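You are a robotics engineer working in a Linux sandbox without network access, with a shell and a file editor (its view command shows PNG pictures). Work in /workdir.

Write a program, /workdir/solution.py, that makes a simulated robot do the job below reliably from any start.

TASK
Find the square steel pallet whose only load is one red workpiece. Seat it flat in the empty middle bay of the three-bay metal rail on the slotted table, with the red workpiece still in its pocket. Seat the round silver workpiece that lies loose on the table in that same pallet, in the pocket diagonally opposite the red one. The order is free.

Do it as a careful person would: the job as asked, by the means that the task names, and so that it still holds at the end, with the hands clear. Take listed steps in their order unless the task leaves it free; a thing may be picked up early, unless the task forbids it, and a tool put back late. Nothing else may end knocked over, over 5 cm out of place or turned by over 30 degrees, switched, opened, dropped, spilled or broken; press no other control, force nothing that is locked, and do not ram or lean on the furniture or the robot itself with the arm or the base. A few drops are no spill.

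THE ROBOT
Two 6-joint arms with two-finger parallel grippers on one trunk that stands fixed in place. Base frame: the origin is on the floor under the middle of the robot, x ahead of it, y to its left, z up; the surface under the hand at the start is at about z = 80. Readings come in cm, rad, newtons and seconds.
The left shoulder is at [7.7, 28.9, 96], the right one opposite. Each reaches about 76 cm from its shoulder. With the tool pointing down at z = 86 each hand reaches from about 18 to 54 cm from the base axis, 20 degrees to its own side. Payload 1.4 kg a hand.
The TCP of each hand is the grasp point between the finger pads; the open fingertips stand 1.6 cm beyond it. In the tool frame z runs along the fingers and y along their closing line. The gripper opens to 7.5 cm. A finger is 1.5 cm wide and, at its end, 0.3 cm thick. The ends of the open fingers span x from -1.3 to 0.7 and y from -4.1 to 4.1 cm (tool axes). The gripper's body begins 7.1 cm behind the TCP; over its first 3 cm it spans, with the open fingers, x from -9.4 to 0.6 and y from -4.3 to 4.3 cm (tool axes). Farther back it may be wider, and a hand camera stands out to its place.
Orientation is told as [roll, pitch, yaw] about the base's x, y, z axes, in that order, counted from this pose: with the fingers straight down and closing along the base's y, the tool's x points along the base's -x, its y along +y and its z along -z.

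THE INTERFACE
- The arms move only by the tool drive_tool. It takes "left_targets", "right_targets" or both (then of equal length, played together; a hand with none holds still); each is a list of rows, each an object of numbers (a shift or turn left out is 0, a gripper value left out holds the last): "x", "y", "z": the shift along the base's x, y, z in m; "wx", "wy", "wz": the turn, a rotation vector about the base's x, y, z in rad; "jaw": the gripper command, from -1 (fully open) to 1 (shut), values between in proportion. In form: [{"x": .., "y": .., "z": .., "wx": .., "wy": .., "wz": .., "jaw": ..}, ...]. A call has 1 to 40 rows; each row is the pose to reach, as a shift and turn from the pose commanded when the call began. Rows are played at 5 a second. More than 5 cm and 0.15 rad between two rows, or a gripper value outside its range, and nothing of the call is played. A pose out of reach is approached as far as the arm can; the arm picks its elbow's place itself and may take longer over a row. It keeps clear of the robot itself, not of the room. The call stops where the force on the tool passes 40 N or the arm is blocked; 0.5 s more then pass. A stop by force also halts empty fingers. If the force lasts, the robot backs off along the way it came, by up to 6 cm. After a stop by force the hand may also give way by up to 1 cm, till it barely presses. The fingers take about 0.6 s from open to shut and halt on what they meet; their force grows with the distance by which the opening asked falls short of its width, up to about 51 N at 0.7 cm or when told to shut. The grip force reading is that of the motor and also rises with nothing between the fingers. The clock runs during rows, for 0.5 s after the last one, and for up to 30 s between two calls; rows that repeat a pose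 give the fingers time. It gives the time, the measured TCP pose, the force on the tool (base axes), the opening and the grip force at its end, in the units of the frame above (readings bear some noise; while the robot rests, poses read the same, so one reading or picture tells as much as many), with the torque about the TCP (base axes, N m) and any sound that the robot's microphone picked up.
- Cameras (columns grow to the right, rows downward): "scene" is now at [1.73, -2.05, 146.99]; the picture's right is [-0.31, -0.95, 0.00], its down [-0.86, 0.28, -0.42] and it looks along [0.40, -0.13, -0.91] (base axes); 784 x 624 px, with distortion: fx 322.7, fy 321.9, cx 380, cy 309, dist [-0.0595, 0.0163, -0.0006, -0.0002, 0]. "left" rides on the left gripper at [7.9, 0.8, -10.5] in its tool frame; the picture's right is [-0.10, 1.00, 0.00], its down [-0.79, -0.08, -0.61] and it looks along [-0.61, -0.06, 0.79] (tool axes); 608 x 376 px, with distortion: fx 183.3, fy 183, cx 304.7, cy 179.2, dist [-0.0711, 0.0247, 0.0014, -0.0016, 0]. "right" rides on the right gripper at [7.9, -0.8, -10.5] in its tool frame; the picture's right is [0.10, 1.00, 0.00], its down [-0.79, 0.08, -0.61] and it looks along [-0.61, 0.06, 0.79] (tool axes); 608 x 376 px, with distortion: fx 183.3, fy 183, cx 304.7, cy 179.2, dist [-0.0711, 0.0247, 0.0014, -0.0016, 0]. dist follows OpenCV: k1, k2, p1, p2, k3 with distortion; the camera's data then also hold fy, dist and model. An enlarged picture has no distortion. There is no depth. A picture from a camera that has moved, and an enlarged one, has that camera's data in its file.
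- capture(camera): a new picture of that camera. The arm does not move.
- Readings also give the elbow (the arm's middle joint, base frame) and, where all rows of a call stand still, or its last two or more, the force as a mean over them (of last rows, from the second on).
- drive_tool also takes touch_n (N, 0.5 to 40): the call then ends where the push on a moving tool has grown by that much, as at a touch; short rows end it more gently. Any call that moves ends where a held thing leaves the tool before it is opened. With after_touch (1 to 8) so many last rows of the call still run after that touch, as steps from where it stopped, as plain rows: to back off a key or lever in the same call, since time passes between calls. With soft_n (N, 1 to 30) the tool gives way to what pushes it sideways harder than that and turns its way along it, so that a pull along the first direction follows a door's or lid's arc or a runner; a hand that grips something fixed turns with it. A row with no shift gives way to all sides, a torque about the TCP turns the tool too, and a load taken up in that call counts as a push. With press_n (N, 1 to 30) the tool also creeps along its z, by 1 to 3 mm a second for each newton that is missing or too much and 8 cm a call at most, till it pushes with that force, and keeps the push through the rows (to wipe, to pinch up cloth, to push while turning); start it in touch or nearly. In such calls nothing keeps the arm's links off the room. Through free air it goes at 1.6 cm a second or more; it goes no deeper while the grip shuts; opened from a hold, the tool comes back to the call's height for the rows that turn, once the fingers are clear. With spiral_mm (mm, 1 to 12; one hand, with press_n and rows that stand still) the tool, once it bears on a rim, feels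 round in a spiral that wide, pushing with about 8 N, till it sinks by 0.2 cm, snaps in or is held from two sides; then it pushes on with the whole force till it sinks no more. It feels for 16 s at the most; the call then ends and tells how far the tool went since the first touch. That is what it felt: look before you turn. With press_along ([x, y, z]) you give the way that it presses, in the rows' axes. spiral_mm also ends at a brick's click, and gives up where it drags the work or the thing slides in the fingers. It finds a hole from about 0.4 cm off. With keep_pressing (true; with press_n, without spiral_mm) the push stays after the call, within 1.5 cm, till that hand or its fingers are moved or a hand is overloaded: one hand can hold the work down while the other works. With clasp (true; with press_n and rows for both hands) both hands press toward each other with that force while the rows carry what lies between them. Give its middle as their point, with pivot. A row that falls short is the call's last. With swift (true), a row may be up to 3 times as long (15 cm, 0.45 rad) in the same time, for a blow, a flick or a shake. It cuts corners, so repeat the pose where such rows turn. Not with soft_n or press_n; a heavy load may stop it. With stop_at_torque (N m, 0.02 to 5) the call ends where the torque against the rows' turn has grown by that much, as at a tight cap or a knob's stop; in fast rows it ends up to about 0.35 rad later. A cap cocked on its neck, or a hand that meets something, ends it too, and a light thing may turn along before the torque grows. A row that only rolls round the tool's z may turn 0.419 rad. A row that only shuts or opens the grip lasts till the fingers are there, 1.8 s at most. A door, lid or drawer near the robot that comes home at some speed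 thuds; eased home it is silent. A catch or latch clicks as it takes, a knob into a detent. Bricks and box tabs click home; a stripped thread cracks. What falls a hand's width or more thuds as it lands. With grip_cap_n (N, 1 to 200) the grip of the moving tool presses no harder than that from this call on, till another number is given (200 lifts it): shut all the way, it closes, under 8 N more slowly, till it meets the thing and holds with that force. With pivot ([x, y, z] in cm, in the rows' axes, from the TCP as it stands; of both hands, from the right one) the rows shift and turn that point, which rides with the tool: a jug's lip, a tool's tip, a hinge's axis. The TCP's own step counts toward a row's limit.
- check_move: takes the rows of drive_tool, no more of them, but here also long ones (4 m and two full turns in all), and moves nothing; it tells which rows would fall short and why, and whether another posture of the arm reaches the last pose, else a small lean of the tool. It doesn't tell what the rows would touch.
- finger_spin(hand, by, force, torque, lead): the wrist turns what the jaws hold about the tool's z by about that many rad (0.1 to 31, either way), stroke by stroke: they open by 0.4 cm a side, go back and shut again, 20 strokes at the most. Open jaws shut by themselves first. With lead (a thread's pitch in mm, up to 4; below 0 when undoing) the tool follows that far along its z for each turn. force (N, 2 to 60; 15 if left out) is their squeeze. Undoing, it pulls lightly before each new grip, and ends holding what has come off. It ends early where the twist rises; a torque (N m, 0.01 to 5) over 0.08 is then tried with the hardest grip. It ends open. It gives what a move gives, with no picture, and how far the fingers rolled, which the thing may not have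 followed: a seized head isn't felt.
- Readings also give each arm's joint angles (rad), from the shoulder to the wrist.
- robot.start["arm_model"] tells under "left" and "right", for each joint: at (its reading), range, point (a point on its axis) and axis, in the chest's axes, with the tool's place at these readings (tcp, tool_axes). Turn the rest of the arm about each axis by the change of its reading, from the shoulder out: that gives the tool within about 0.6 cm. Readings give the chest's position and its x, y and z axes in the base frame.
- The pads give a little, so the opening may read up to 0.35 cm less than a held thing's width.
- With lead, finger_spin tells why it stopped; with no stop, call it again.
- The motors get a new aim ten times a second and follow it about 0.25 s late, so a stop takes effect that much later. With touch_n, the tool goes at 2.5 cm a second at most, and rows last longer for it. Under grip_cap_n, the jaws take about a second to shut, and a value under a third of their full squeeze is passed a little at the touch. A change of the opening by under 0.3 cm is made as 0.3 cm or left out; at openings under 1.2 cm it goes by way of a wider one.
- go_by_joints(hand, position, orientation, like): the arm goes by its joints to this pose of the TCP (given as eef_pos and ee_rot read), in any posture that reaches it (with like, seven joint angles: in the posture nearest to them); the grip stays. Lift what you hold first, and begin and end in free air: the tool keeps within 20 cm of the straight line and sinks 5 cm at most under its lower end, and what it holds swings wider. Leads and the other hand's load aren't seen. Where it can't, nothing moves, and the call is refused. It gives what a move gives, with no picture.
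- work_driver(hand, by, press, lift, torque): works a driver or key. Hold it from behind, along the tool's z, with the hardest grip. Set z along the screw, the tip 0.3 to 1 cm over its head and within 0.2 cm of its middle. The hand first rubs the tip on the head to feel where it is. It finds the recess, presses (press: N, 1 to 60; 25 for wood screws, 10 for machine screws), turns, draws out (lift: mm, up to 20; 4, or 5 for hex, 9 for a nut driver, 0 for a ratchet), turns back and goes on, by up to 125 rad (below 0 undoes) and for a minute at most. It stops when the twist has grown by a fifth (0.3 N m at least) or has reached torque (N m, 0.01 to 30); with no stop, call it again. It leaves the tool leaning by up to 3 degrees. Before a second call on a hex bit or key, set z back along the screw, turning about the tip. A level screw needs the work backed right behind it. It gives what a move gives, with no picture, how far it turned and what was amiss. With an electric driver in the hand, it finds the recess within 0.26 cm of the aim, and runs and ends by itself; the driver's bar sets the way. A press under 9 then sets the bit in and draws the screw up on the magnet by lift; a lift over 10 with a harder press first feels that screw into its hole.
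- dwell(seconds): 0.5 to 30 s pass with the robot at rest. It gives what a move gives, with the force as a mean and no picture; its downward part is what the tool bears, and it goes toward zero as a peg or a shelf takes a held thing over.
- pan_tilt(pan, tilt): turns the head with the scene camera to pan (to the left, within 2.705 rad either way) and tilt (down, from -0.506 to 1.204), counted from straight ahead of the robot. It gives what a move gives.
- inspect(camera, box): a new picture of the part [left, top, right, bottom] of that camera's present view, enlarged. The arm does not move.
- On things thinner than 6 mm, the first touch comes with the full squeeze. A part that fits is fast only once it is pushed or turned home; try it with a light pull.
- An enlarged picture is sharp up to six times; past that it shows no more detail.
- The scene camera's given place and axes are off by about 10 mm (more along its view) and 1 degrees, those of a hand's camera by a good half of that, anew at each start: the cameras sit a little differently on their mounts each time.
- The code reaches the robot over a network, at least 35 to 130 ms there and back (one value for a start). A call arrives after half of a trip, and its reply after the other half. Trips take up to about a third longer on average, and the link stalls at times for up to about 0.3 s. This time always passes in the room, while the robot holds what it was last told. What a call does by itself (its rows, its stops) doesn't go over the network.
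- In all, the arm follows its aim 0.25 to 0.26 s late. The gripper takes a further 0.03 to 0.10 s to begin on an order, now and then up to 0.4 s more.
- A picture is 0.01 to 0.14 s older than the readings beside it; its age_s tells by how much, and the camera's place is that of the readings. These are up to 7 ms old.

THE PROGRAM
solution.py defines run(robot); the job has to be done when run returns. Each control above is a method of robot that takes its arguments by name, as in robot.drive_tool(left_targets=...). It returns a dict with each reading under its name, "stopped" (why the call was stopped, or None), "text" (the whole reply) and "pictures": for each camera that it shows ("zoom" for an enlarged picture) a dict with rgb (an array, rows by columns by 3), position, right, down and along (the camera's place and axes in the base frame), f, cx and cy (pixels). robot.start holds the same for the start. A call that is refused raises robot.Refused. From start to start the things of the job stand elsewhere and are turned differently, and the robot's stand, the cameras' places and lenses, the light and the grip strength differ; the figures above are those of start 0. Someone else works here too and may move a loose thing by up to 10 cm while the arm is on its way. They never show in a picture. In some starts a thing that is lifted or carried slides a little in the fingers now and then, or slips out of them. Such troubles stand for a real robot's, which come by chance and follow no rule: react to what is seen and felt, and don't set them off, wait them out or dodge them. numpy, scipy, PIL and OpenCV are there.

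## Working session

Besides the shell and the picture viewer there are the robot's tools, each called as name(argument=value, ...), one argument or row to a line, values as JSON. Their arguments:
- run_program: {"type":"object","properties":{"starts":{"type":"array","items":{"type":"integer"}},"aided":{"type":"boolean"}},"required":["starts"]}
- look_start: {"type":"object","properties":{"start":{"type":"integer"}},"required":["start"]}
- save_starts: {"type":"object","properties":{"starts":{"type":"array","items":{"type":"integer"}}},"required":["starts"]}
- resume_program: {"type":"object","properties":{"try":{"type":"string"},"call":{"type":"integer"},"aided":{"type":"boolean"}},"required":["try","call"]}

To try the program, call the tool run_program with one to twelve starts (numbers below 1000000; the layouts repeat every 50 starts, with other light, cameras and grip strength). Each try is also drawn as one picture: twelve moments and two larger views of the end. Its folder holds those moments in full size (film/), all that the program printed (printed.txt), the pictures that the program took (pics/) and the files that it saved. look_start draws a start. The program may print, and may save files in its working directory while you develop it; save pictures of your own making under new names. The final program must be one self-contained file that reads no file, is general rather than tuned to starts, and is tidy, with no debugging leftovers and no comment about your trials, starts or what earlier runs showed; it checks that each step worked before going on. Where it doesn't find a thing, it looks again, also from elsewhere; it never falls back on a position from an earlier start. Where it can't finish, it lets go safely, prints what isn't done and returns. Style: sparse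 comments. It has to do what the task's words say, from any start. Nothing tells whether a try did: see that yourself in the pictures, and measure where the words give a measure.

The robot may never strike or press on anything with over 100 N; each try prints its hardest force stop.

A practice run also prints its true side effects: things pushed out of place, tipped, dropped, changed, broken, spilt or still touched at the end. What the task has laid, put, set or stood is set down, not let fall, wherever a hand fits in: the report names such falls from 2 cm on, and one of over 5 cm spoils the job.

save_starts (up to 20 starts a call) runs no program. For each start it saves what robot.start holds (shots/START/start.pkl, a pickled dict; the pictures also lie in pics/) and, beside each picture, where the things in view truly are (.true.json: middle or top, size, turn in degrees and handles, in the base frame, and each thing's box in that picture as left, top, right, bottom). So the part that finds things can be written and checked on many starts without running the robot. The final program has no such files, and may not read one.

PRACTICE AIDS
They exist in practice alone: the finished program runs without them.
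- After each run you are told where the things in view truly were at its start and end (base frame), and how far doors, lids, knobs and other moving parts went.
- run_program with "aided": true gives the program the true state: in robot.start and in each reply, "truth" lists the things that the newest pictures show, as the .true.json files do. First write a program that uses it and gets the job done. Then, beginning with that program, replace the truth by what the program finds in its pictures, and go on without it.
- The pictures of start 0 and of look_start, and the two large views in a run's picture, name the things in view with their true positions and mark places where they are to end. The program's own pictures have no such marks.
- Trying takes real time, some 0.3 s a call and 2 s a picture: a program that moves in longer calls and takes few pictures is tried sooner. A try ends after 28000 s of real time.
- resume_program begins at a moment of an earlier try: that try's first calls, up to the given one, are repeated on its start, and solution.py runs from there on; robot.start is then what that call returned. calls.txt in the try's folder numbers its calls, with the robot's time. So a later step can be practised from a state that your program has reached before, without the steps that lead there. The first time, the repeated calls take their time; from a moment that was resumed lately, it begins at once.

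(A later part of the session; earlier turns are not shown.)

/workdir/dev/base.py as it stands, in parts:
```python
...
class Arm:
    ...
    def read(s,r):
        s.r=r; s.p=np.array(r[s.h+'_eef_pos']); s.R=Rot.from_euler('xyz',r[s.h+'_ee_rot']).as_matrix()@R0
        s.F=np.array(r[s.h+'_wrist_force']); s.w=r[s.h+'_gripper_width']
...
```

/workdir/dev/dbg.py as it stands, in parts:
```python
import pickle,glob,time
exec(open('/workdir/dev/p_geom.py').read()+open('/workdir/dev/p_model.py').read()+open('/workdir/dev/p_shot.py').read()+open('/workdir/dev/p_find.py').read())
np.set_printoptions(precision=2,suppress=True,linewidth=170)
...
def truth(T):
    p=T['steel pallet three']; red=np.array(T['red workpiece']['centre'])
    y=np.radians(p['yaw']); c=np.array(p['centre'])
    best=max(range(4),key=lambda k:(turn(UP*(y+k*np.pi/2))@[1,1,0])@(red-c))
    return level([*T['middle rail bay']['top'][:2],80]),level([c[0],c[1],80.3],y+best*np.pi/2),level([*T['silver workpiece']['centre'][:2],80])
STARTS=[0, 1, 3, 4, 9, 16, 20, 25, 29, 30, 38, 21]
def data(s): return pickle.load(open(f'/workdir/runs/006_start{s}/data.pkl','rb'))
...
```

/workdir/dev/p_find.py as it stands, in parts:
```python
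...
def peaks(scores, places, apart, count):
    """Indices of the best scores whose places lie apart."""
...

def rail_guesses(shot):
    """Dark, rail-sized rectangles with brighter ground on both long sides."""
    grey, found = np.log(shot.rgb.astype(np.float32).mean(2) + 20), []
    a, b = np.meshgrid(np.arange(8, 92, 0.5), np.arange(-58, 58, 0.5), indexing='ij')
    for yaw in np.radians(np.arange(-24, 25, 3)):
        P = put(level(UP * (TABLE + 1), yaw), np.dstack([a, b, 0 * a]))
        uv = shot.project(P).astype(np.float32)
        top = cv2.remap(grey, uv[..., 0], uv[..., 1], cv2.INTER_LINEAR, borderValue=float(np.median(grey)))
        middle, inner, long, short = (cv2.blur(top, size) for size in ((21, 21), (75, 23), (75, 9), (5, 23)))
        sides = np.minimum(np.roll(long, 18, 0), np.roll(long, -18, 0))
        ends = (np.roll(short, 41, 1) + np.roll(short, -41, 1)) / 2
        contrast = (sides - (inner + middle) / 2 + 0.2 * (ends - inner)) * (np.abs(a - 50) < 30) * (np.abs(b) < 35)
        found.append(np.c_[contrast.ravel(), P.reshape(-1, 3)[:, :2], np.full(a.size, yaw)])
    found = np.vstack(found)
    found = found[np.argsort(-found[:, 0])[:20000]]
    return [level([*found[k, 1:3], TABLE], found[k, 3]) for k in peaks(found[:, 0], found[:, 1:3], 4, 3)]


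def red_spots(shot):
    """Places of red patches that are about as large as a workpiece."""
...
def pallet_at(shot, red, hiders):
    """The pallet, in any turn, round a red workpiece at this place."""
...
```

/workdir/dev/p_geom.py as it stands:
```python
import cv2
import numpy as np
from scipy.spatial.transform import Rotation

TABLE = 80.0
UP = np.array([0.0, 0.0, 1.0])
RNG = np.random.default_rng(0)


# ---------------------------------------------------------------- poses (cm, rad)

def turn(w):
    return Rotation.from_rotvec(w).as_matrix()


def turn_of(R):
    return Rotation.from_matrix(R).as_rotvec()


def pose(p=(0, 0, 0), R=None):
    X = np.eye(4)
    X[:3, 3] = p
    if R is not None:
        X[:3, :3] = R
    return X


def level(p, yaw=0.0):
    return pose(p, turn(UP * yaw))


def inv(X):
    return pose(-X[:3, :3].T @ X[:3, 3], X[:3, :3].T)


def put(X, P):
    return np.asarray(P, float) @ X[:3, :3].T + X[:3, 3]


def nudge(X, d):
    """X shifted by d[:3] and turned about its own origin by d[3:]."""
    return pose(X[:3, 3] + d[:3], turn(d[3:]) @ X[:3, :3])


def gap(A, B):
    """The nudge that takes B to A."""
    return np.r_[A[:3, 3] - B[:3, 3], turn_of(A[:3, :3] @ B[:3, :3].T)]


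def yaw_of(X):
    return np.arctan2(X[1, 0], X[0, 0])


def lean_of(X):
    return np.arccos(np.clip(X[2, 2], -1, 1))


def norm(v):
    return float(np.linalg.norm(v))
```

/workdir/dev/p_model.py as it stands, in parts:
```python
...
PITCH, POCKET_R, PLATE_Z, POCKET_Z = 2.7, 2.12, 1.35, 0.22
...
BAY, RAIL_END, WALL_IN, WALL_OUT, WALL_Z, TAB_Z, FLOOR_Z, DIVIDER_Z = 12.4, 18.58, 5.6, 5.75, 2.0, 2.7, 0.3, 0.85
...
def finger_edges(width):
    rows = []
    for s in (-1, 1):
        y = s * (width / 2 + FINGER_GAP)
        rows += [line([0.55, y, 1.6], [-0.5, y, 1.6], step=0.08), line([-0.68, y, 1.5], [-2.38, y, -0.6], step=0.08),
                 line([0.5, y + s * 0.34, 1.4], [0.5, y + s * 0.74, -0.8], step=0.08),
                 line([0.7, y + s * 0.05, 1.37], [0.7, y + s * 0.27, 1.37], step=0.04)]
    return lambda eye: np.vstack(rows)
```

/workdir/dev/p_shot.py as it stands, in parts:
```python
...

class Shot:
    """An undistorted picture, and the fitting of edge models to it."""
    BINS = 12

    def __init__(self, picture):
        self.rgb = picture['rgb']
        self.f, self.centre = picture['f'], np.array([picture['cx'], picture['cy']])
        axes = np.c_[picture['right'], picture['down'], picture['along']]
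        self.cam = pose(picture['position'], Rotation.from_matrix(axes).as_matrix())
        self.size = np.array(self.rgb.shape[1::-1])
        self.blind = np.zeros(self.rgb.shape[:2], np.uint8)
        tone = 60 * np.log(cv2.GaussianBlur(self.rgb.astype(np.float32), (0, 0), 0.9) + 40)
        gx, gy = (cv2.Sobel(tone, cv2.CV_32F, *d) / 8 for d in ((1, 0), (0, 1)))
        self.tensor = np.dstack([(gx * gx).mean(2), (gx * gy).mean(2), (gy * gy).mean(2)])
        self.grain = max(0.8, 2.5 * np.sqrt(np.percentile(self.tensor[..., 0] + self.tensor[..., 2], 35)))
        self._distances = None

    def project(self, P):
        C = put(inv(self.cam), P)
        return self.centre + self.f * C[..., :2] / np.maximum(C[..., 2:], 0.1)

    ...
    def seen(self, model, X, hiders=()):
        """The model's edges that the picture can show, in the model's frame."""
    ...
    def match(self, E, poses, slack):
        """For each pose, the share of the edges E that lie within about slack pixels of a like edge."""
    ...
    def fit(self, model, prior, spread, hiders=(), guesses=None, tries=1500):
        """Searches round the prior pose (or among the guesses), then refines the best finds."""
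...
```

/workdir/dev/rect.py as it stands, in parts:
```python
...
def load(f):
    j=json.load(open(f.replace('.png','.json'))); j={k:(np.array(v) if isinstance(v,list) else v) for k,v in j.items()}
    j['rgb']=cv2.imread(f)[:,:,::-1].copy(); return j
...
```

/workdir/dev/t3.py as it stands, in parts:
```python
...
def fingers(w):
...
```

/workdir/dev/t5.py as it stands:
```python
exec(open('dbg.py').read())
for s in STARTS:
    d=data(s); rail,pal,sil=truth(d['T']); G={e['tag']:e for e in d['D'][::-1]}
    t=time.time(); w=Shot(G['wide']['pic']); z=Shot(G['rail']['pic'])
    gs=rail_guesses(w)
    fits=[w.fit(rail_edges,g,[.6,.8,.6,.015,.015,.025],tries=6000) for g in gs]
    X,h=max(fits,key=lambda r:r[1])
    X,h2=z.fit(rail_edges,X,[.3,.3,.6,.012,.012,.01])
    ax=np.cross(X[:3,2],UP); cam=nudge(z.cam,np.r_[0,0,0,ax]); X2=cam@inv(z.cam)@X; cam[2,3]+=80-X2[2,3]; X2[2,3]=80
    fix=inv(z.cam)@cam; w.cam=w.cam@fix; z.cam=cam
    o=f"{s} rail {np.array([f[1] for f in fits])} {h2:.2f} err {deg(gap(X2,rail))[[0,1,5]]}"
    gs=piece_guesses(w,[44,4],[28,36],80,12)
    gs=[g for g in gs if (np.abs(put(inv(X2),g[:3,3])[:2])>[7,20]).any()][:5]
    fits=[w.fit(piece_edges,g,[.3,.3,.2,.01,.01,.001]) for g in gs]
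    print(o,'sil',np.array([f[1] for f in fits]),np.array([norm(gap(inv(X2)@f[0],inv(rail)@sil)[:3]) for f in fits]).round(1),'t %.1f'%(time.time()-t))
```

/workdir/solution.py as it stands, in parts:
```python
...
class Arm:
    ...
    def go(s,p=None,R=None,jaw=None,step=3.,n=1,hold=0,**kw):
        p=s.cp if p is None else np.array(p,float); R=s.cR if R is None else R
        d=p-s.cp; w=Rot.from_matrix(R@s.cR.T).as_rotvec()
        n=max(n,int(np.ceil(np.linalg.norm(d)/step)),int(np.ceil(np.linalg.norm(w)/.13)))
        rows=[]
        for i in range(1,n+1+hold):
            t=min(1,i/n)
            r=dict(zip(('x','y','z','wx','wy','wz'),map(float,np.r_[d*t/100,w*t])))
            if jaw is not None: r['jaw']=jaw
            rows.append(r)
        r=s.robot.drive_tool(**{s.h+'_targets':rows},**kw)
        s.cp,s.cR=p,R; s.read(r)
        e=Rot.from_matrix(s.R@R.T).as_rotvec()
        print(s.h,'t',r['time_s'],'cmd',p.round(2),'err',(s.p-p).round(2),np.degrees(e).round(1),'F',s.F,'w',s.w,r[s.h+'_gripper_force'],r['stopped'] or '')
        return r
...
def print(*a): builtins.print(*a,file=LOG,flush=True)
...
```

```bash
cd /workdir/dev; cat > t6.py <<'E'
exec(open('dbg.py').read())
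for s in STARTS[:4]:
    d=data(s); rail,pal,sil=truth(d['T']); G={e['tag']:e for e in d['D'][::-1]}
    w=Shot(G['wide']['pic'])
    print(rail[:2,3],[np.r_[g[:2,3],np.degrees(yaw_of(g))] for g in rail_guesses(w)])
E
python3 t6.py; sed -n 18,40p p_find.py
```

```text
[55.   3.4] [array([13.98, 27.04, 15.  ]), array([14.09, 22.98, 18.  ]), array([15.32, 19.17, 18.  ])]
[55.   8.4] [array([ 63.85, -37.96,  -9.  ]), array([54.75,  5.25,  6.  ]), array([55.61, -0.59,  3.  ])]
[60.  13.4] [array([ 70., -34.,   0.]), array([ 69.75, -45.47,  -9.  ]), array([57.9 , 45.02, 12.  ])]
[65.   8.4] [array([22.76,  4.31, -3.  ]), array([22.76, -5.2 , -3.  ]), array([22.52, -9.69, -3.  ])]
    """Dark, rail-sized rectangles with brighter ground on both long sides."""
    grey, found = np.log(shot.rgb.astype(np.float32).mean(2) + 20), []
    a, b = np.meshgrid(np.arange(8, 92, 0.5), np.arange(-58, 58, 0.5), indexing='ij')
    for yaw in np.radians(np.arange(-24, 25, 3)):
        P = put(level(UP * (TABLE + 1), yaw), np.dstack([a, b, 0 * a]))
        uv = shot.project(P).astype(np.float32)
        top = cv2.remap(grey, uv[..., 0], uv[..., 1], cv2.INTER_LINEAR, borderValue=float(np.median(grey)))
        middle, inner, long, short = (cv2.blur(top, size) for size in ((21, 21), (75, 23), (75, 9), (5, 23)))
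        sides = np.minimum(np.roll(long, 18, 0), np.roll(long, -18, 0))
        ends = (np.roll(short, 41, 1) + np.roll(short, -41, 1)) / 2
        contrast = (sides - (inner + middle) / 2 + 0.2 * (ends - inner)) * (np.abs(a - 50) < 30) * (np.abs(b) < 35)
        found.append(np.c_[contrast.ravel(), P.reshape(-1, 3)[:, :2], np.full(a.size, yaw)])
    found = np.vstack(found)
    found = found[np.argsort(-found[:, 0])[:20000]]
    return [level([*found[k, 1:3], TABLE], found[k, 3]) for k in peaks(found[:, 0], found[:, 1:3], 4, 3)]


def red_spots(shot):
    """Places of red patches that are about as large as a workpiece."""
    mask = cv2.morphologyEx(is_red(cv2.blur(shot.rgb, (3, 3))).astype(np.uint8), cv2.MORPH_OPEN, np.ones((5, 5)))
    _, _, stats, centres = cv2.connectedComponentsWithStats(mask)
    spots = []
    for area, uv in zip(stats[1:, 4], centres[1:]):
```

```bash
cd /workdir/dev; python3 - <<'E'
s=open('p_find.py').read()
a=s.index('def rail_guesses'); b=s.index('def red_spots')
s=s[:a]+'''def rail_in(shot, centre):
    """The rail, sought along the table's slots within 25 cm of this place."""
    a, b = np.meshgrid(*[np.arange(-25, 25, 0.2)] * 2, indexing='ij')
    P = np.dstack([centre[0] + a, centre[1] + b, TABLE + 0 * a])
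    uv = shot.project(P).astype(np.float32)
    top = cv2.remap(cv2.blur(shot.rgb.astype(np.float32).mean(2), (3, 3)), uv[..., 0], uv[..., 1], cv2.INTER_LINEAR)
    slope = cv2.Scharr(top, -1, 0, 1) + 1j * cv2.Scharr(top, -1, 1, 0)
    doubled = slope ** 2 / (np.abs(slope) + 1e-6)
    rough = np.angle(doubled.sum())
    yaw = np.angle(doubled[np.cos(np.angle(doubled) - rough) > 0.95].sum()) / 2
    guesses = np.repeat(level(centre, yaw)[None], a[::2, ::2].size, 0)
    guesses[:, :3, 3] = P[::2, ::2].reshape(-1, 3)
    E = shot.seen(rail_edges, level(centre, yaw))
    E = E[np.abs(E[:, 4]) < 0.2][::2]
    if len(E) < 20:
        return guesses[0], 0.0
    scores = shot.match(E, guesses, 0.3 * shot.f / norm(centre - shot.cam[:3, 3]))
    fits = [shot.fit(rail_edges, guesses[k], [0.5, 0.5, 0.6, 0.015, 0.015, 0.02], tries=6000)
            for k in peaks(scores, guesses[:, :2, 3], 2.0, 4)]
    return max(fits, key=lambda r: r[1])


'''+s[b:]
open('p_find.py','w').write(s)
s=open('t5.py').read()
a=s.index('    gs=rail_guesses'); b=s.index('    X,h2')
s=s[:a]+"    X,h=rail_in(w,np.array([52,3,80.])); fits=[(X,h)]\n"+s[b:]
open('t5.py','w').write(s)
E
python3 t5.py
```

```text
0 rail [0.68] 0.63 err [-0.11  0.2  -0.36] sil [0.46 0.25] [0.2 0.7] t 2.0
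1 rail [0.67] 0.59 err [-0.63 -1.01 -0.6 ] sil [0.48 0.28] [0.1 1.3] t 1.9
3 rail [0.71] 0.64 err [-0.56 -0.33 -0.11] sil [0.48 0.49 0.26] [ 0.1  0.4 35.6] t 1.9
4 rail [0.68] 0.58 err [-0.51 -1.95 -1.67] sil [0.46 0.47] [0.1 0.4] t 1.9
9 rail [0.69] 0.62 err [-1.19  0.85 -0.18] sil [0.53] [0.2] t 2.1
16 rail [0.68] 0.63 err [ 0.01  0.53 -0.08] sil [0.5  0.26] [0.2 0.9] t 2.0
20 rail [0.68] 0.61 err [ 0.25 -1.23 -1.11] sil [0.51 0.27] [0.2 1.4] t 2.0
25 rail [0.66] 0.61 err [-0.46  1.47  0.24] sil [0.5] [0.2] t 1.8
29 rail [0.71] 0.63 err [ 0.22  0.92 -0.34] sil [0.5  0.37] [0.1 1.5] t 2.1
30 rail [0.7] 0.61 err [-0.98  0.12 -0.13] sil [0.48 0.28] [0.1 1.1] t 2.2
38 rail [0.69] 0.60 err [-0.82 -0.42  0.33] sil [0.48 0.18] [ 0.2 17.3] t 2.1
21 rail [0.71] 0.63 err [-1.24  0.38  0.3 ] sil [0.56] [0.1] t 1.9
```

```bash
cd /workdir/dev; python3 - <<'E'
import pickle
d=pickle.load(open('../shots/0/start.pkl','rb'))
print(d.keys()); print(d['arm_model']['left']); print(d['chest axes'])
print({k:(v if not hasattr(v,'shape') or v.size<10 else v.shape) for k,v in d['pictures']['left'].items()})
E
sed -i 's/^FINGER_GAP = 0.0\n//' p_model.py; sed -i '/^FINGER_GAP/d; s/(width \/ 2 + FINGER_GAP)/width \/ 2/' p_model.py; cat ../runs/006_start0/solution.py | tail -70
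```

```text
dict_keys(['stopped', 'text', 'time_s', 'left_eef_pos', 'left_ee_rot', 'left_wrist_force', 'left_moment', 'left_gripper_width', 'left_gripper_force', 'left_joint angles', 'left_elbow', 'right_eef_pos', 'right_ee_rot', 'right_wrist_force', 'right_moment', 'right_gripper_width', 'right_gripper_force', 'right_joint angles', 'right_elbow', 'chest position', 'chest axes', 'head pan, tilt', 'pictures', 'arm_model'])
{'at': [0.55501, 0.29479, 0.0, 1.41703, 1.42367, 1.56434, 0.55152], 'range': [[-2.58309, 3.01942], [-1.53589, 2.05949], [0.0, 0.0], [0.03491, 3.05433], [-1.53589, 1.53589], [0.03491, 3.10669], [-2.05949, 2.05949]], 'point': [[6.0, 30.0, -4.09], [7.7, 28.94, 0.0], [7.7, 28.94, 0.0], [14.22, 24.9, 25.26], [35.55, 11.68, 27.76], [38.95, 9.57, 20.38], [35.6, 11.63, 16.83]], 'axis': [[0.0, 0.0, -1.0], [0.5269, 0.8499, 0.0], [0.0, 0.0, 0.0], [0.5269, 0.8499, 0.0], [0.5269, 0.8499, 0.0], [0.8499, -0.5269, 0.0061], [-0.0018, 0.0086, 1.0]], 'slides': [False, False, False, False, False, False, False], 'tcp': [31.22, 11.53, 3.72], 'tool_axes': [[-1.0, 0.0035, -0.0018], [0.0035, 1.0, -0.0086], [0.0018, -0.0086, -1.0]]}
[[1.0, -0.0002, 0.0], [0.0002, 1.0, 0.0], [0.0, 0.0, 1.0]]
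{'position': array([ 23.27,  12.48, 110.21]), 'right': array([ 0.1005,  0.9949, -0.009 ]), 'down': array([ 0.7856, -0.0738,  0.6143]), 'along': array([ 0.6105, -0.0688, -0.789 ]), 'f': 183.3, 'cx': 304.7, 'cy': 179.2, 'fy': 183.0, 'dist': array([-0.0711,  0.0247,  0.0014, -0.0016,  0.    ]), 'model': 'radial', 'age_s': 0.082, 'rgb': (376, 608, 3)}
        s.k=k
        s.at=np.array(m['at'])[k]; s.rng=np.array(m['range'])[k]
        s.pt=np.array(m['point'])[k]+chest; s.ax=np.array(m['axis'])[k]; s.ax/=np.linalg.norm(s.ax,axis=1)[:,None]
        s.tcp=np.array(m['tcp'])+chest
        u,_,v=np.linalg.svd(np.array(m['tool_axes']).T); s.R=u@v
    def fk(s,q):
        R=np.eye(3); t=np.zeros(3); P=[];A=[]
        for p,a,d in zip(s.pt,s.ax,q-s.at):
            P.append(R@p+t); A.append(R@a)
            K=np.array([[0,-a[2],a[1]],[a[2],0,-a[0]],[-a[1],a[0],0]])
            Q=np.eye(3)+np.sin(d)*K+(1-np.cos(d))*K@K
            t=t+R@(p-Q@p); R=R@Q
        return R@s.tcp+t,R@s.R,np.array(P),np.array(A)
    def ik(s,p,R,q=None):
        q=s.at.copy() if q is None else q.copy()
        for i in range(60):
            x,Q,P,A=s.fk(q)
            e=np.r_[p-x,20*Rot.from_matrix(R@Q.T).as_rotvec()]
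            if np.linalg.norm(e)<.01: break
            J=np.vstack([np.cross(A,x-P).T,20*A.T])
            d=np.linalg.solve(J.T@J+2*np.eye(6),J.T@e)
            q=np.clip(q+d*min(1,.4/np.abs(d).max()),s.rng[:,0],s.rng[:,1])
        return q,np.linalg.norm(e)
def run(robot):
    s=robot.start; D=[]
    T={t['name']:t for t in s['truth']}
    A={h:Arm(robot,h) for h in('left','right')}
    C={h:Chain(s['arm_model'][h],np.array(s['chest position'])) for h in A}
    def keep(tag,p,a=None):
        D.append(dict(tag=tag,pic=p,hand=a and a.h,r=a and {k:v for k,v in a.r.items() if k not in('pictures','text','truth')}))
    def shot(tag,cam,box,a=None):
        r=robot.inspect(camera=cam,box=box)
        if a: a.read(robot.dwell(seconds=.5))
        keep(tag,r['pictures']['zoom'],a)
    for h in A: shot('fingers',h,[214,120,394,232],A[h])
    A['left'].go([27,33,102]); A['right'].go([27,-33,102])
    robot.pan_tilt(pan=0.05,tilt=1.0)
    r=robot.capture(camera='scene'); p=r['pictures']['scene']; keep('scene',p)
    T.update({t['name']:t for t in r['truth']})
    pal=np.array(T['steel pallet three']['centre']); bay=np.array(T['middle rail bay']['top']); sil=np.array(T['silver workpiece']['centre']); red=np.array(T['red workpiece']['centre'])
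    keep('wide',zoom(robot,'scene',p,[48,3,80],200))
    keep('rail',zoom(robot,'scene',p,bay,100))
    keep('silver',zoom(robot,'scene',p,sil,65))
    h,az=('left',-45) if red[0]>pal[0] else ('right',45)
    a=A[h]
    for t in range(20,56,2):
        R=tool(az,t); ok=True
        for P in (pal,bay):
            q,e=C[h].ik(np.r_[P[:2],83]-1.2*R[:,2],R)
            ok&=e<.05 and q[2]>.65
        if ok: break
    print('tilt',t)
    def at(P,z): return np.r_[P[:2]-1.2*R[:2,2],z]
    def look(tag,P,hw=150):
        pic=dict(position=a.p+a.R@[7.9,0,-10.5],right=a.R@[0,1,0],down=a.R@[-.79,0,-.61],along=a.R@[-.61,0,.79],f=183.,cx=304,cy=180,rgb=np.zeros((376,608)))
        a.read(robot.dwell(seconds=.5))
        keep(tag,zoom(robot,h,pic,P,hw),a)
    a.go(at(pal,96)+[-8,0,0],R)
    a.go(at(pal,92)); look('pal',pal)
    a.go(at(pal,89)); look('pal',pal)
    a.go(at(pal,86.8)); look('pal',pal)
    a.go(at(bay,86.8)); look('bay',bay)
    a.go(at(bay,90)); look('bay',bay)
    a.go(at(pal,89)); look('pal',pal)
    a.go(at(pal,93))
    R=tool(az,min(t,40))
    a.go(at(sil,93),R); a.go(at(sil,90)); look('sil',sil,110)
    a.go(at(sil,86.5)); look('sil',sil,110)
    a.go(at(sil,96))
    pickle.dump(dict(D=D,T=T,start={k:v for k,v in s.items() if k!='pictures'},cams={k:{a:b for a,b in v.items() if a!='rgb'} for k,v in s['pictures'].items()}),open('data.pkl','wb'))
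```

```bash
cd /workdir/dev; cat t4.py | head -50
```

```text
exec(open('dbg.py').read())
from rect import load
from kin import Chain
sp=np.array([.5,.4,.5,.008,.008,.008])
e=data(0)['D'][1]; sh=Shot(e['pic']); M=inv(tcp(e['r'],'right'))@sh.cam
for FINGER_GAP in (0,.04):
  for f,w in (('016',0),('018',3.81),('020',7.5)):
    s2=Shot(load(f'../runs/005_start0/pics/{f}_zoom.png')); s2.cam=M
    X,h=s2.fit(finger_edges(w),np.eye(4),sp,tries=6000); print(FINGER_GAP,w,deg(gap(X,np.eye(4))),h)
FINGER_GAP=0
out={}
for s in STARTS:
    d=data(s); rail,pal,sil=truth(d['T']); mount={}
    for e in d['D'][:2]:
        sh=Shot(e['pic']); sh.cam=inv(tcp(e['r'],e['hand']))@sh.cam
        X,h=sh.fit(finger_edges(7.5),np.eye(4),sp,tries=6000); mount[e['hand']]=inv(X)@sh.cam
    m=both(inv(rail)@pal); out[s]=[]
    for e in d['D']:
        if e['tag'] in('pal','bay'):
            h=e['hand']; H=tcp(e['r'],h); sh=Shot(e['pic']); sh.cam=H@mount[h]
            C=level(H[:3,3]-[0,0,3]); mm=lambda eye:(lambda E:np.c_[put(inv(C)@rail,E[:,:3]),E[:,3:]])(m(put(inv(rail)@C,eye)))
            X,hit=sh.fit(mm,C,[1,1,1,.05,.05,.05],tries=20000)
            Ht=C@inv(X)@H
            q=np.delete(e['r'][h+'_joint angles'],2); ch=Chain(d['start']['arm_model'][h],np.array(d['start']['chest position']))
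            x,R,P,A=ch.fk(q); J=np.vstack([np.cross(A,x-P).T,A.T]); g=gap(Ht,H); W=np.diag([1,1,1,20,20,20.])
            dq=np.linalg.solve((W@J).T@(W@J)+4*np.eye(6),(W@J).T@W@g)
            out[s].append((q,g,hit))
            if s in(0,4,20,25,29): print(s,h[0],e['tag'],'%.2f'%hit,H[:3,3],deg(g),'dq',np.degrees(dq))
    G=np.array([deg(g) for q,g,hit in out[s]]); print(' ',s,'mean',G.mean(0),'std',G.std(0),'minhit %.2f'%min(o[2] for o in out[s]))
```

```bash
cd /workdir/dev; cat > p_arm.py <<'E'

# ---------------------------------------------------------------- cameras and arms

DOWN = np.diag([-1.0, 1.0, -1.0])
CORNER = np.array([0.7, 0.0, 1.6])  # lowest edge of the leaning fingers, tool frame
OPEN = 7.5
PLAY = np.array([0.004, 0.016, 0.010, 0.007, 0.005, 0.006])  # half the slack that friction leaves in each joint
FINGER = np.array([[x, y, z] for z, back, thick in ((1.75, -0.7, 0.45), (-1.2, -3.1, 1.0), (-6.8, -7.6, 2.7))
                   for x in (0.85, back) for y in (-0.12, thick)])


def aim(point, heading, tilt):
    """The tool pose that has the fingers' lowest edge at this point."""
    R = turn(UP * heading) @ turn([0, -tilt, 0]) @ DOWN
    return pose(point - R @ CORNER, R)


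def ahead(H):
    """The level direction in which the fingers lean."""
    d = np.cross(H[:3, 1], UP)
    return d / norm(d)


def raised(H, height, back=0.0):
    return nudge(H, np.r_[UP * height - ahead(H) * back, 0, 0, 0])


def between(A, B, step, angle):
    d = gap(B, A)
    n = max(1, int(np.ceil(max(norm(d[:3]) / step, norm(d[3:]) / angle))))
    return [nudge(A, d * k / n) for k in range(1, n + 1)]


def enlarged(robot, name, lens, cam, point, half):
    """A picture of 2 * half pixels' width round this point."""
    size = np.array(lens['rgb'].shape[1::-1])
    half = half * size / size[0]
    C = put(inv(cam), point)
    uv = np.clip([lens['cx'], lens['cy']] + lens['f'] * C[:2] / max(C[2], 1), half, size - half)
    return Shot(robot.inspect(camera=name, box=[int(v) for v in (*(uv - half), *(uv + half))])['pictures']['zoom'], cam)


class Chain:
    """The kinematics of one arm."""

    def __init__(self, start, name):
        model, chest = start['arm_model'][name], pose(start['chest position'], np.transpose(start['chest axes']))
        self.used = [k for k, axis in enumerate(model['axis']) if norm(axis) > 0.5]
        self.home, self.range = np.array(model['at'])[self.used], np.array(model['range'])[self.used]
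        self.points = put(chest, model['point'])[self.used]
        self.axes = np.array([chest[:3, :3] @ a / norm(a) for a in np.array(model['axis'])[self.used]])
        self.tool = pose(put(chest, model['tcp']), turn(turn_of(chest[:3, :3] @ np.transpose(model['tool_axes']))))

    def forward(self, q):
        """The tool's pose and its Jacobian."""
        X, points, axes = np.eye(4), [], []
        for p, a, Q in zip(self.points, self.axes, turn(self.axes * (q - self.home)[:, None])):
            points.append(put(X, p))
            axes.append(X[:3, :3] @ a)
            X = X @ pose(p - Q @ p, Q)
        X = X @ self.tool
        return X, np.c_[np.cross(axes, X[:3, 3] - points), axes].T

    def inverse(self, X, q):
        """The joint angles for this pose, and whether they reach it."""
        weight = np.array([1, 1, 1, 20, 20, 20])
        for _ in range(40):
            H, J = self.forward(q)
            e, J = gap(X, H) * weight, J * weight[:, None]
            if norm(e) < 0.01:
                return q, True
            d = np.linalg.solve(J.T @ J + np.eye(6), J.T @ e)
            q = np.clip(q + d * min(1, 0.4 / np.abs(d).max()), *self.range.T)
        return q, False


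class Arm:
    """Moves the true hand, which lies off its readings by a bend of the wrist and a shift."""

    def __init__(self, robot, name):
        self.robot, self.name = robot, name
        self.chain, self.lens = Chain(robot.start, name), robot.start['pictures'][name]
        self.bend, self.shift, self.sag, self.side = np.zeros(6), np.zeros(3), np.zeros(6), np.zeros(6)
        self.located = False
        self.read(robot.start)
        self.command = self.chain.forward(self.q)[0]
        self.mount = inv(self.command) @ camera_of(self.lens)

    def read(self, reply):
        self.q = np.array(reply[self.name + '_joint angles'])[self.chain.used]
        self.width = reply[self.name + '_gripper_width']
        self.reply = reply  #D

    @property
    def hand(self):
        return pose(self.shift) @ self.chain.forward(self.q + self.bend)[0]

    def joints_for(self, H, q):
        q, reached = self.chain.inverse(pose(-self.shift) @ H, q + self.bend)
        return q - self.bend, reached

    def reaches(self, poses, elbow=0.6):
        q = self.chain.home
        for H in poses:
            q, reached = self.joints_for(H, q)
            if not reached or q[2] < elbow or (np.abs(q[:, None] - self.chain.range).min() < 0.1):
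                return False
        return True

    def seen_at(self, H):
        """Takes the hand to be at this pose."""
        for _ in range(3):
            X, J = self.chain.forward(self.q + self.bend)
            self.bend[3:] += np.linalg.lstsq(J[3:, 3:], gap(H, X)[3:], rcond=0.05)[0]
        self.shift = H[:3, 3] - self.chain.forward(self.q + self.bend)[0][:3, 3]

    def calibrate(self):
        """Finds the camera's place on the hand from the sight of the fingers."""
        shot = enlarged(self.robot, self.name, self.lens, self.mount, [0, 0, 0.8], 90)
        X, hit = shot.fit(finger_edges(self.width), np.eye(4), [0.5, 0.4, 0.5, 0.008, 0.008, 0.008], tries=6000)
        log(self.name, 'fingers', hit, deg(gap(X, np.eye(4))))  #D
        if hit > 0.5:
            self.mount = inv(X) @ self.mount
        return hit > 0.5

    def look(self, point, half=160):
        shot = enlarged(self.robot, self.name, self.lens, self.hand @ self.mount, point, half)
        for side in (-1, 1):
            uv = shot.project(put(self.hand, (FINGER + [0, self.width / 2, 0]) * [1, side, 1]))
            cv2.fillConvexPoly(shot.blind, cv2.convexHull(np.rint(uv).astype(np.int32)), 1)
        return shot

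    def drive(self, commands, width=None, **options):
        """Plays these command poses. False where the robot did not get through them."""
        poses = []
        for X in commands:
            poses += between(poses[-1] if poses else self.command, X, 4.5, 0.14)
        for k in range(0, len(poses), 40):
            rows = [dict(zip(('x', 'y', 'z', 'wx', 'wy', 'wz'), (gap(X, self.command) / [100, 100, 100, 1, 1, 1]).tolist()))
                    for X in poses[k:k + 40]]
            if width is not None:
                rows[0]['jaw'] = 1 - 2 * width / OPEN
            reply = self.robot.drive_tool(**{self.name + '_targets': rows}, **options)
            self.read(reply)
            self.command = poses[k + len(rows) - 1]
            if reply['stopped'] or 'out of reach' in reply['text']:
                log('STOP', reply['stopped'], reply['text'][:300])  #D
                self.command = self.chain.forward(self.q + self.sag + PLAY * self.side)[0]
                return False
        return True

    def move(self, *path, step=2.5, width=None, free=True):
        """Goes along straight lines, leading each joint by its friction. In free air it learns the joints' sag."""
        commands, H, q, side = [], self.hand, self.q, self.side
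        for goal in path:
            for H in between(H, goal, step, 0.04 * step):
                after = self.joints_for(H, q)[0]
                q, side = after, np.where(np.abs(after - q) > 0.0015, np.sign(after - q), side)
                commands.append(self.chain.forward(q + self.sag + PLAY * side)[0])
        self.side = side
        done = self.drive(commands + commands[-1:], width)
        if done and free:
            self.sag += 0.7 * np.clip(q - self.q, -0.04, 0.04)
        log(self.name, 't', self.reply['time_s'], 'to', H[:3, 3], 'err', deg(gap(self.hand, H)), 'sag', 100 * self.sag, 'q3', self.q[2], 'F', self.reply[self.name + '_wrist_force'], 'w', self.width)  #D
        return done

    def settle(self, H, within=0.25, tries=3, step=1.5):
        """Corrects the pose until it is near enough."""
        for _ in range(tries):
            d = gap(H, self.hand)
            if norm(d[:3]) < within and norm(d[3:]) < 0.1 * within:
                return True
            self.move(H, step=step)
        return norm(gap(H, self.hand)[:3]) < within

    def grip(self, width):
        self.drive([self.command] * 4, width)
        log(self.name, 'grip', width, '->', self.width, self.reply[self.name + '_gripper_force'], 'at', self.hand[:3, 3], 'F', self.reply[self.name + '_wrist_force'])  #D
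E
python3 - <<'E'
s=open('p_shot.py').read()
s=s.replace('''class Shot:
''','''def camera_of(picture):
    return pose(picture['position'], turn(turn_of(np.c_[picture['right'], picture['down'], picture['along']])))


class Shot:
''',1)
s=s.replace("def __init__(self, picture):\n        self.rgb = picture['rgb']\n","def __init__(self, picture, cam=None):\n        self.rgb, self.cam = picture['rgb'], cam\n        self.cam = camera_of(picture) if cam is None else cam  #D\n")
s=s.replace("""        axes = np.c_[picture['right'], picture['down'], picture['along']]
        self.cam = pose(picture['position'], Rotation.from_matrix(axes).as_matrix())
""","")
open('p_shot.py','w').write(s)
E
cat > p_debug.py <<'E'
import pickle, time
np.set_printoptions(precision=2, suppress=True, linewidth=250)
_N = [0]
def log(*a):
    with open('log.txt', 'a') as f:
        print(*[round(float(x), 2) if isinstance(x, (float, np.floating)) else x for x in a], file=f)
def deg(g): return np.r_[g[:3], np.degrees(g[3:])]
def dump(tag, shot, *items):
    _N[0] += 1
    k = 1.5
    im = cv2.resize(shot.rgb[:, :, ::-1], None, fx=k, fy=k, interpolation=cv2.INTER_CUBIC)
    for (model, X, hid), col in zip(items, [(0, 255, 0), (255, 128, 0), (255, 0, 255), (0, 255, 255)]):
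        E = shot.seen(model, X, hid)
        for u in shot.project(put(X, E[:, :3])):
            cv2.circle(im, tuple(int(round(((a + .5) * k - .5) * 16)) for a in u), 12, col, -1, cv2.LINE_AA, 4)
    cv2.imwrite(f'v{_N[0]:02d}_{tag}.jpg', im)
    pickle.dump(dict(pic=dict(rgb=cv2.imencode('.png', shot.rgb)[1], f=shot.f, cx=shot.centre[0], cy=shot.centre[1]), cam=shot.cam, blind=cv2.imencode('.png', shot.blind)[1], X=[i[1] for i in items]), open(f'v{_N[0]:02d}_{tag}.pkl', 'wb'))
    log('  pic', _N[0], tag)
E
cat > build.py <<'E'
import sys,re
final='final' in sys.argv
job=[a for a in sys.argv[1:] if a.endswith('.py')] or ['p_job.py']
parts=['p_geom.py']+([] if final else ['p_debug.py'])+['p_model.py','p_shot.py','p_find.py','p_arm.py']+job
s='\n\n\n'.join(open('/workdir/dev/'+p).read().strip('\n') for p in parts)+'\n'
if final: s=''.join(l for l in s.splitlines(True) if not l.rstrip().endswith('#D'))
compile(s,'solution.py','exec')
open('/workdir/solution.py','w').write(s); print(len(s.splitlines()),'lines')
E
cat > x1.py <<'E'
RESTING = np.array([0.4, 0.4, 0.08, 0.006, 0.006, 0.04])


def joined(*parts):
    """One model of several (model, hides, pose) parts that may hide each other."""
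    def model(eye):
        rows = []
        for k, (edges, _, X) in enumerate(parts):
            E = edges(put(inv(X), eye))
            E = np.c_[put(X, E[:, :3]), E[:, 3:] @ X[:3, :3].T]
            for _, hides, Y in parts[:k] + parts[k + 1:]:
                E = E[~hides(put(inv(Y), E[:, :3]), put(inv(Y), eye))]
            rows.append(E)
        return np.vstack(rows)
    return model


class Job:
    def __init__(self, robot):
        self.robot = robot
        self.arms = [Arm(robot, name) for name in ('left', 'right')]

    def park(self, arm):
        arm.move(pose([27, 33 if arm.name == 'left' else -33, 102], DOWN), step=4)

    def view(self, point, half):
        return enlarged(self.robot, 'scene', self.lens, self.cam, point, half)

    def survey(self):
        self.robot.pan_tilt(pan=0.05, tilt=1.0)
        self.lens = self.robot.capture(camera='scene')['pictures']['scene']
        self.cam = camera_of(self.lens)
        wide = self.view([48, 3, TABLE], 200)
        X, hit = rail_in(wide, np.array([52, 3, TABLE]))
        shot = self.view(X[:3, 3], 100)
        X, hit2 = shot.fit(rail_edges, X, [0.3, 0.3, 0.6, 0.012, 0.012, 0.01])
        cam = nudge(self.cam, np.r_[0, 0, 0, np.cross(X[:3, 2], UP)])
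        X = cam @ inv(self.cam) @ X
        cam[2, 3] += TABLE - X[2, 3]
        self.cam = wide.cam = shot.cam = cam
        self.rail = level([*X[:2, 3], TABLE], yaw_of(X))
        red = min(red_spots(wide), key=lambda p: norm(p - X[:3, 3]))
        P, hp = pallet_at(shot, red, [(rail_hides, self.rail)])
        P = level([*P[:2, 3], TABLE + FLOOR_Z], yaw_of(P))
        self.pallet, hp = shot.fit(pallet_edges, P, RESTING * [1, 1, 0.3, 0.3, 0.3, 1], [(rail_hides, self.rail)])
        log('rail', hit, hit2, self.rail[:3, 3], 'pallet', hp, deg(gap(inv(self.rail) @ self.pallet, np.eye(4))))

    def locate(self, arm, point, held=None):
        shot = arm.look(point)
        C = level(point)
        pallet = self.pallet if held is None else arm.hand @ held
        if not arm.located:
            model = joined((rail_edges, rail_hides, inv(C) @ self.rail), (pallet_edges, pallet_hides, inv(C) @ pallet))
            X, hit = shot.fit(model, C, [1.2, 1.2, 1, 0.05, 0.05, 0.05], tries=20000)
            log('first', hit, deg(gap(X, C)))
            arm.seen_at(C @ inv(X) @ arm.hand)
            shot.cam = arm.hand @ arm.mount
            arm.located = True
        model = joined((rail_edges, rail_hides, inv(C) @ self.rail))
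        X, hit = shot.fit(model, C, [0.2, 0.2, 0.2, 0.01, 0.01, 0.01], [(pallet_hides, pallet)])
        arm.seen_at(C @ inv(X) @ arm.hand)
        shot.cam = arm.hand @ arm.mount
        if held is None:
            prior, spread = level([*pallet[:2, 3], TABLE + FLOOR_Z], yaw_of(pallet)), RESTING
        else:
            prior, spread = arm.hand @ held, [0.3, 0.3, 0.3, 0.04, 0.04, 0.04]
        self.pallet, hp = shot.fit(pallet_edges, prior, spread, [(rail_hides, self.rail)])
        log('locate', hit, deg(gap(X, C)), 'pallet', hp, deg(gap(inv(self.rail) @ self.pallet, level([0, 0, 0], self.yaw))), 'corner in pallet', put(inv(self.pallet) @ arm.hand, CORNER))
        dump('pal', shot, (rail_edges, self.rail, [(pallet_hides, self.pallet)]), (pallet_edges, self.pallet, [(rail_hides, self.rail)]), (finger_edges(arm.width), arm.hand, []))
        return inv(arm.hand) @ self.pallet

    def pinch(self, pallet, sign, tilt):
        heading = yaw_of(pallet) + np.pi / 4 + (np.pi if sign < 0 else 0)
        H = aim(pallet[:3, 3] + UP * POCKET_Z, heading, tilt)
        return raised(H, 0, 1.2 * (np.pi / 4 - tilt))

    def move_pallet(self):
        self.yaw = np.round((yaw_of(self.pallet) - yaw_of(self.rail)) / (np.pi / 2)) * np.pi / 2
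        goal = self.rail @ level(UP * FLOOR_Z, self.yaw)
        arm, sign, tilt = next((arm, sign, tilt) for tilt in np.radians(np.arange(24, 56, 2)) for arm in self.arms for sign in (1, -1)
                               if arm.reaches([raised(self.pinch(P, sign, tilt), 2) for P in (self.pallet, goal)]))
        log('plan', arm.name, sign, np.degrees(tilt))
        G = self.pinch(self.pallet, sign, tilt)
        arm.move(raised(G, 14, 10), raised(G, 8, 4), step=3.5, width=5.8)
        self.locate(arm, self.pallet[:3, 3])
        G = self.pinch(self.pallet, sign, tilt)
        arm.move(raised(G, 4, 1), step=1.5)
        self.locate(arm, self.pallet[:3, 3])
        G = self.pinch(self.pallet, sign, tilt)
        arm.move(raised(G, 2), step=1)
        arm.settle(raised(G, 2))
        self.locate(arm, self.pallet[:3, 3])
        G = self.pinch(self.pallet, sign, tilt)
        arm.move(raised(G, -0.4), step=0.7, free=False)
        self.locate(arm, self.pallet[:3, 3])
        arm.grip(0)
        held = self.locate(arm, self.pallet[:3, 3])
        sag = arm.sag.copy()
        up = level(self.pallet[:3, 3] + UP * 1.1, yaw_of(goal))
        arm.move(up @ inv(held), step=0.5)
        arm.settle(up @ inv(held))
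        held = self.locate(arm, self.pallet[:3, 3], held)
        up = level([*put(self.rail, [0, put(inv(self.rail), up[:3, 3])[1], 0])[:2], up[2, 3]], yaw_of(goal))
        arm.settle(up @ inv(held))
        over = pose(UP * 1.1) @ goal
        arm.move(over @ inv(held), step=1)
        held = self.locate(arm, self.pallet[:3, 3] + [0, 12, 0], held)
        arm.settle(over @ inv(held))
        held = self.locate(arm, self.pallet[:3, 3], held)
        arm.move(pose(UP * -0.3) @ goal @ inv(held), step=0.4, free=False)
        held = self.locate(arm, self.pallet[:3, 3], held)
        arm.sag = sag
        arm.move(arm.hand, free=False)
        arm.grip(5.4)
        G = arm.hand
        arm.move(raised(G, 2), raised(G, 6, 3), step=1)
        self.locate(arm, self.pallet[:3, 3])
        arm.move(raised(G, 14, 10))


def run(robot):
    job = Job(robot)
    for arm in job.arms:
        arm.calibrate()
        job.park(arm)
    job.survey()
    job.move_pallet()
E
python3 build.py x1.py
```

```text
755 lines
```

run_program(
  starts=[0],
  aided=true,
)

```text
start 0: the program ran to its end; ended at 50 s after 42 calls; force stops 0; side effects: none; picture: runs/009_start0/film.png
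truly, at the start (base frame, cm): steel pallet three middle [55.0, -9.0, 81.0], turned -90.0 degrees; middle rail bay top [55.0, 3.4, 80.3], turned -90.0 degrees; silver workpiece middle [28.9, -5.9, 81.2], turned -20.0 degrees; front left pocket of pallet three top [52.3, -6.3, 80.6], turned -90.0 degrees; steel pallet two middle [55.0, 15.8, 81.0], turned -90.0 degrees; red workpiece middle [57.7, -11.7, 81.8], turned -90.0 degrees
truly, at the end (base frame, cm): steel pallet three middle [54.9, -6.2, 81.4], turned -91.0 degrees; middle rail bay top [55.0, 3.4, 80.3], turned -90.0 degrees; silver workpiece middle [28.9, -5.9, 81.2], turned -20.0 degrees; front left pocket of pallet three top [52.2, -3.5, 81.2], turned -91.0 degrees; steel pallet two middle [55.0, 15.8, 81.0], turned -90.0 degrees; red workpiece middle [57.5, -9.1, 82.0], turned -93.0 degrees; near arm right jaw middle [45.0, -56.9, 81.8], slid to -0.0 (shut -0.4, open 1.7); near arm wrist middle [48.7, -58.7, 86.6], turned to 2.0 degrees (shut -60.0, open 70.0); near arm left jaw middle [45.0, -60.5, 81.8], slid to -0.0 (shut -0.4, open 1.7); near arm forearm middle [55.8, -58.7, 95.0], turned to 48.0 degrees (shut -30.0, open 60.0); red air valve middle [41.5, -61.9, 75.1], turned to 0.0 degrees (shut 0.0, open 90.0); near arm upper link middle [61.5, -59.7, 95.7], turned to 0.0 degrees (shut -12.0, open 40.0)
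truly, parts that move: near arm right jaw slides from -4 (shut) to 17 (open) mm: -0 at the start, -0 to -0 on the way, -0 at the end; near arm wrist turns from -60 (shut) to 70 (open) degrees: 2 at the start, 2 to 2 on the way, 2 at the end; near arm left jaw slides from -4 (shut) to 17 (open) mm: -0 at the start, -0 to -0 on the way, -0 at the end; near arm forearm turns from -30 (shut) to 60 (open) degrees: 48 at the start, 48 to 48 on the way, 48 at the end; red air valve turns from 0 (shut) to 90 (open) degrees: 0 at the start, 0 to 0 on the way, 0 at the end; near arm upper link turns from -12 (shut) to 40 (open) degrees: 0 at the start, 0 to 0 on the way, 0 at the end
```

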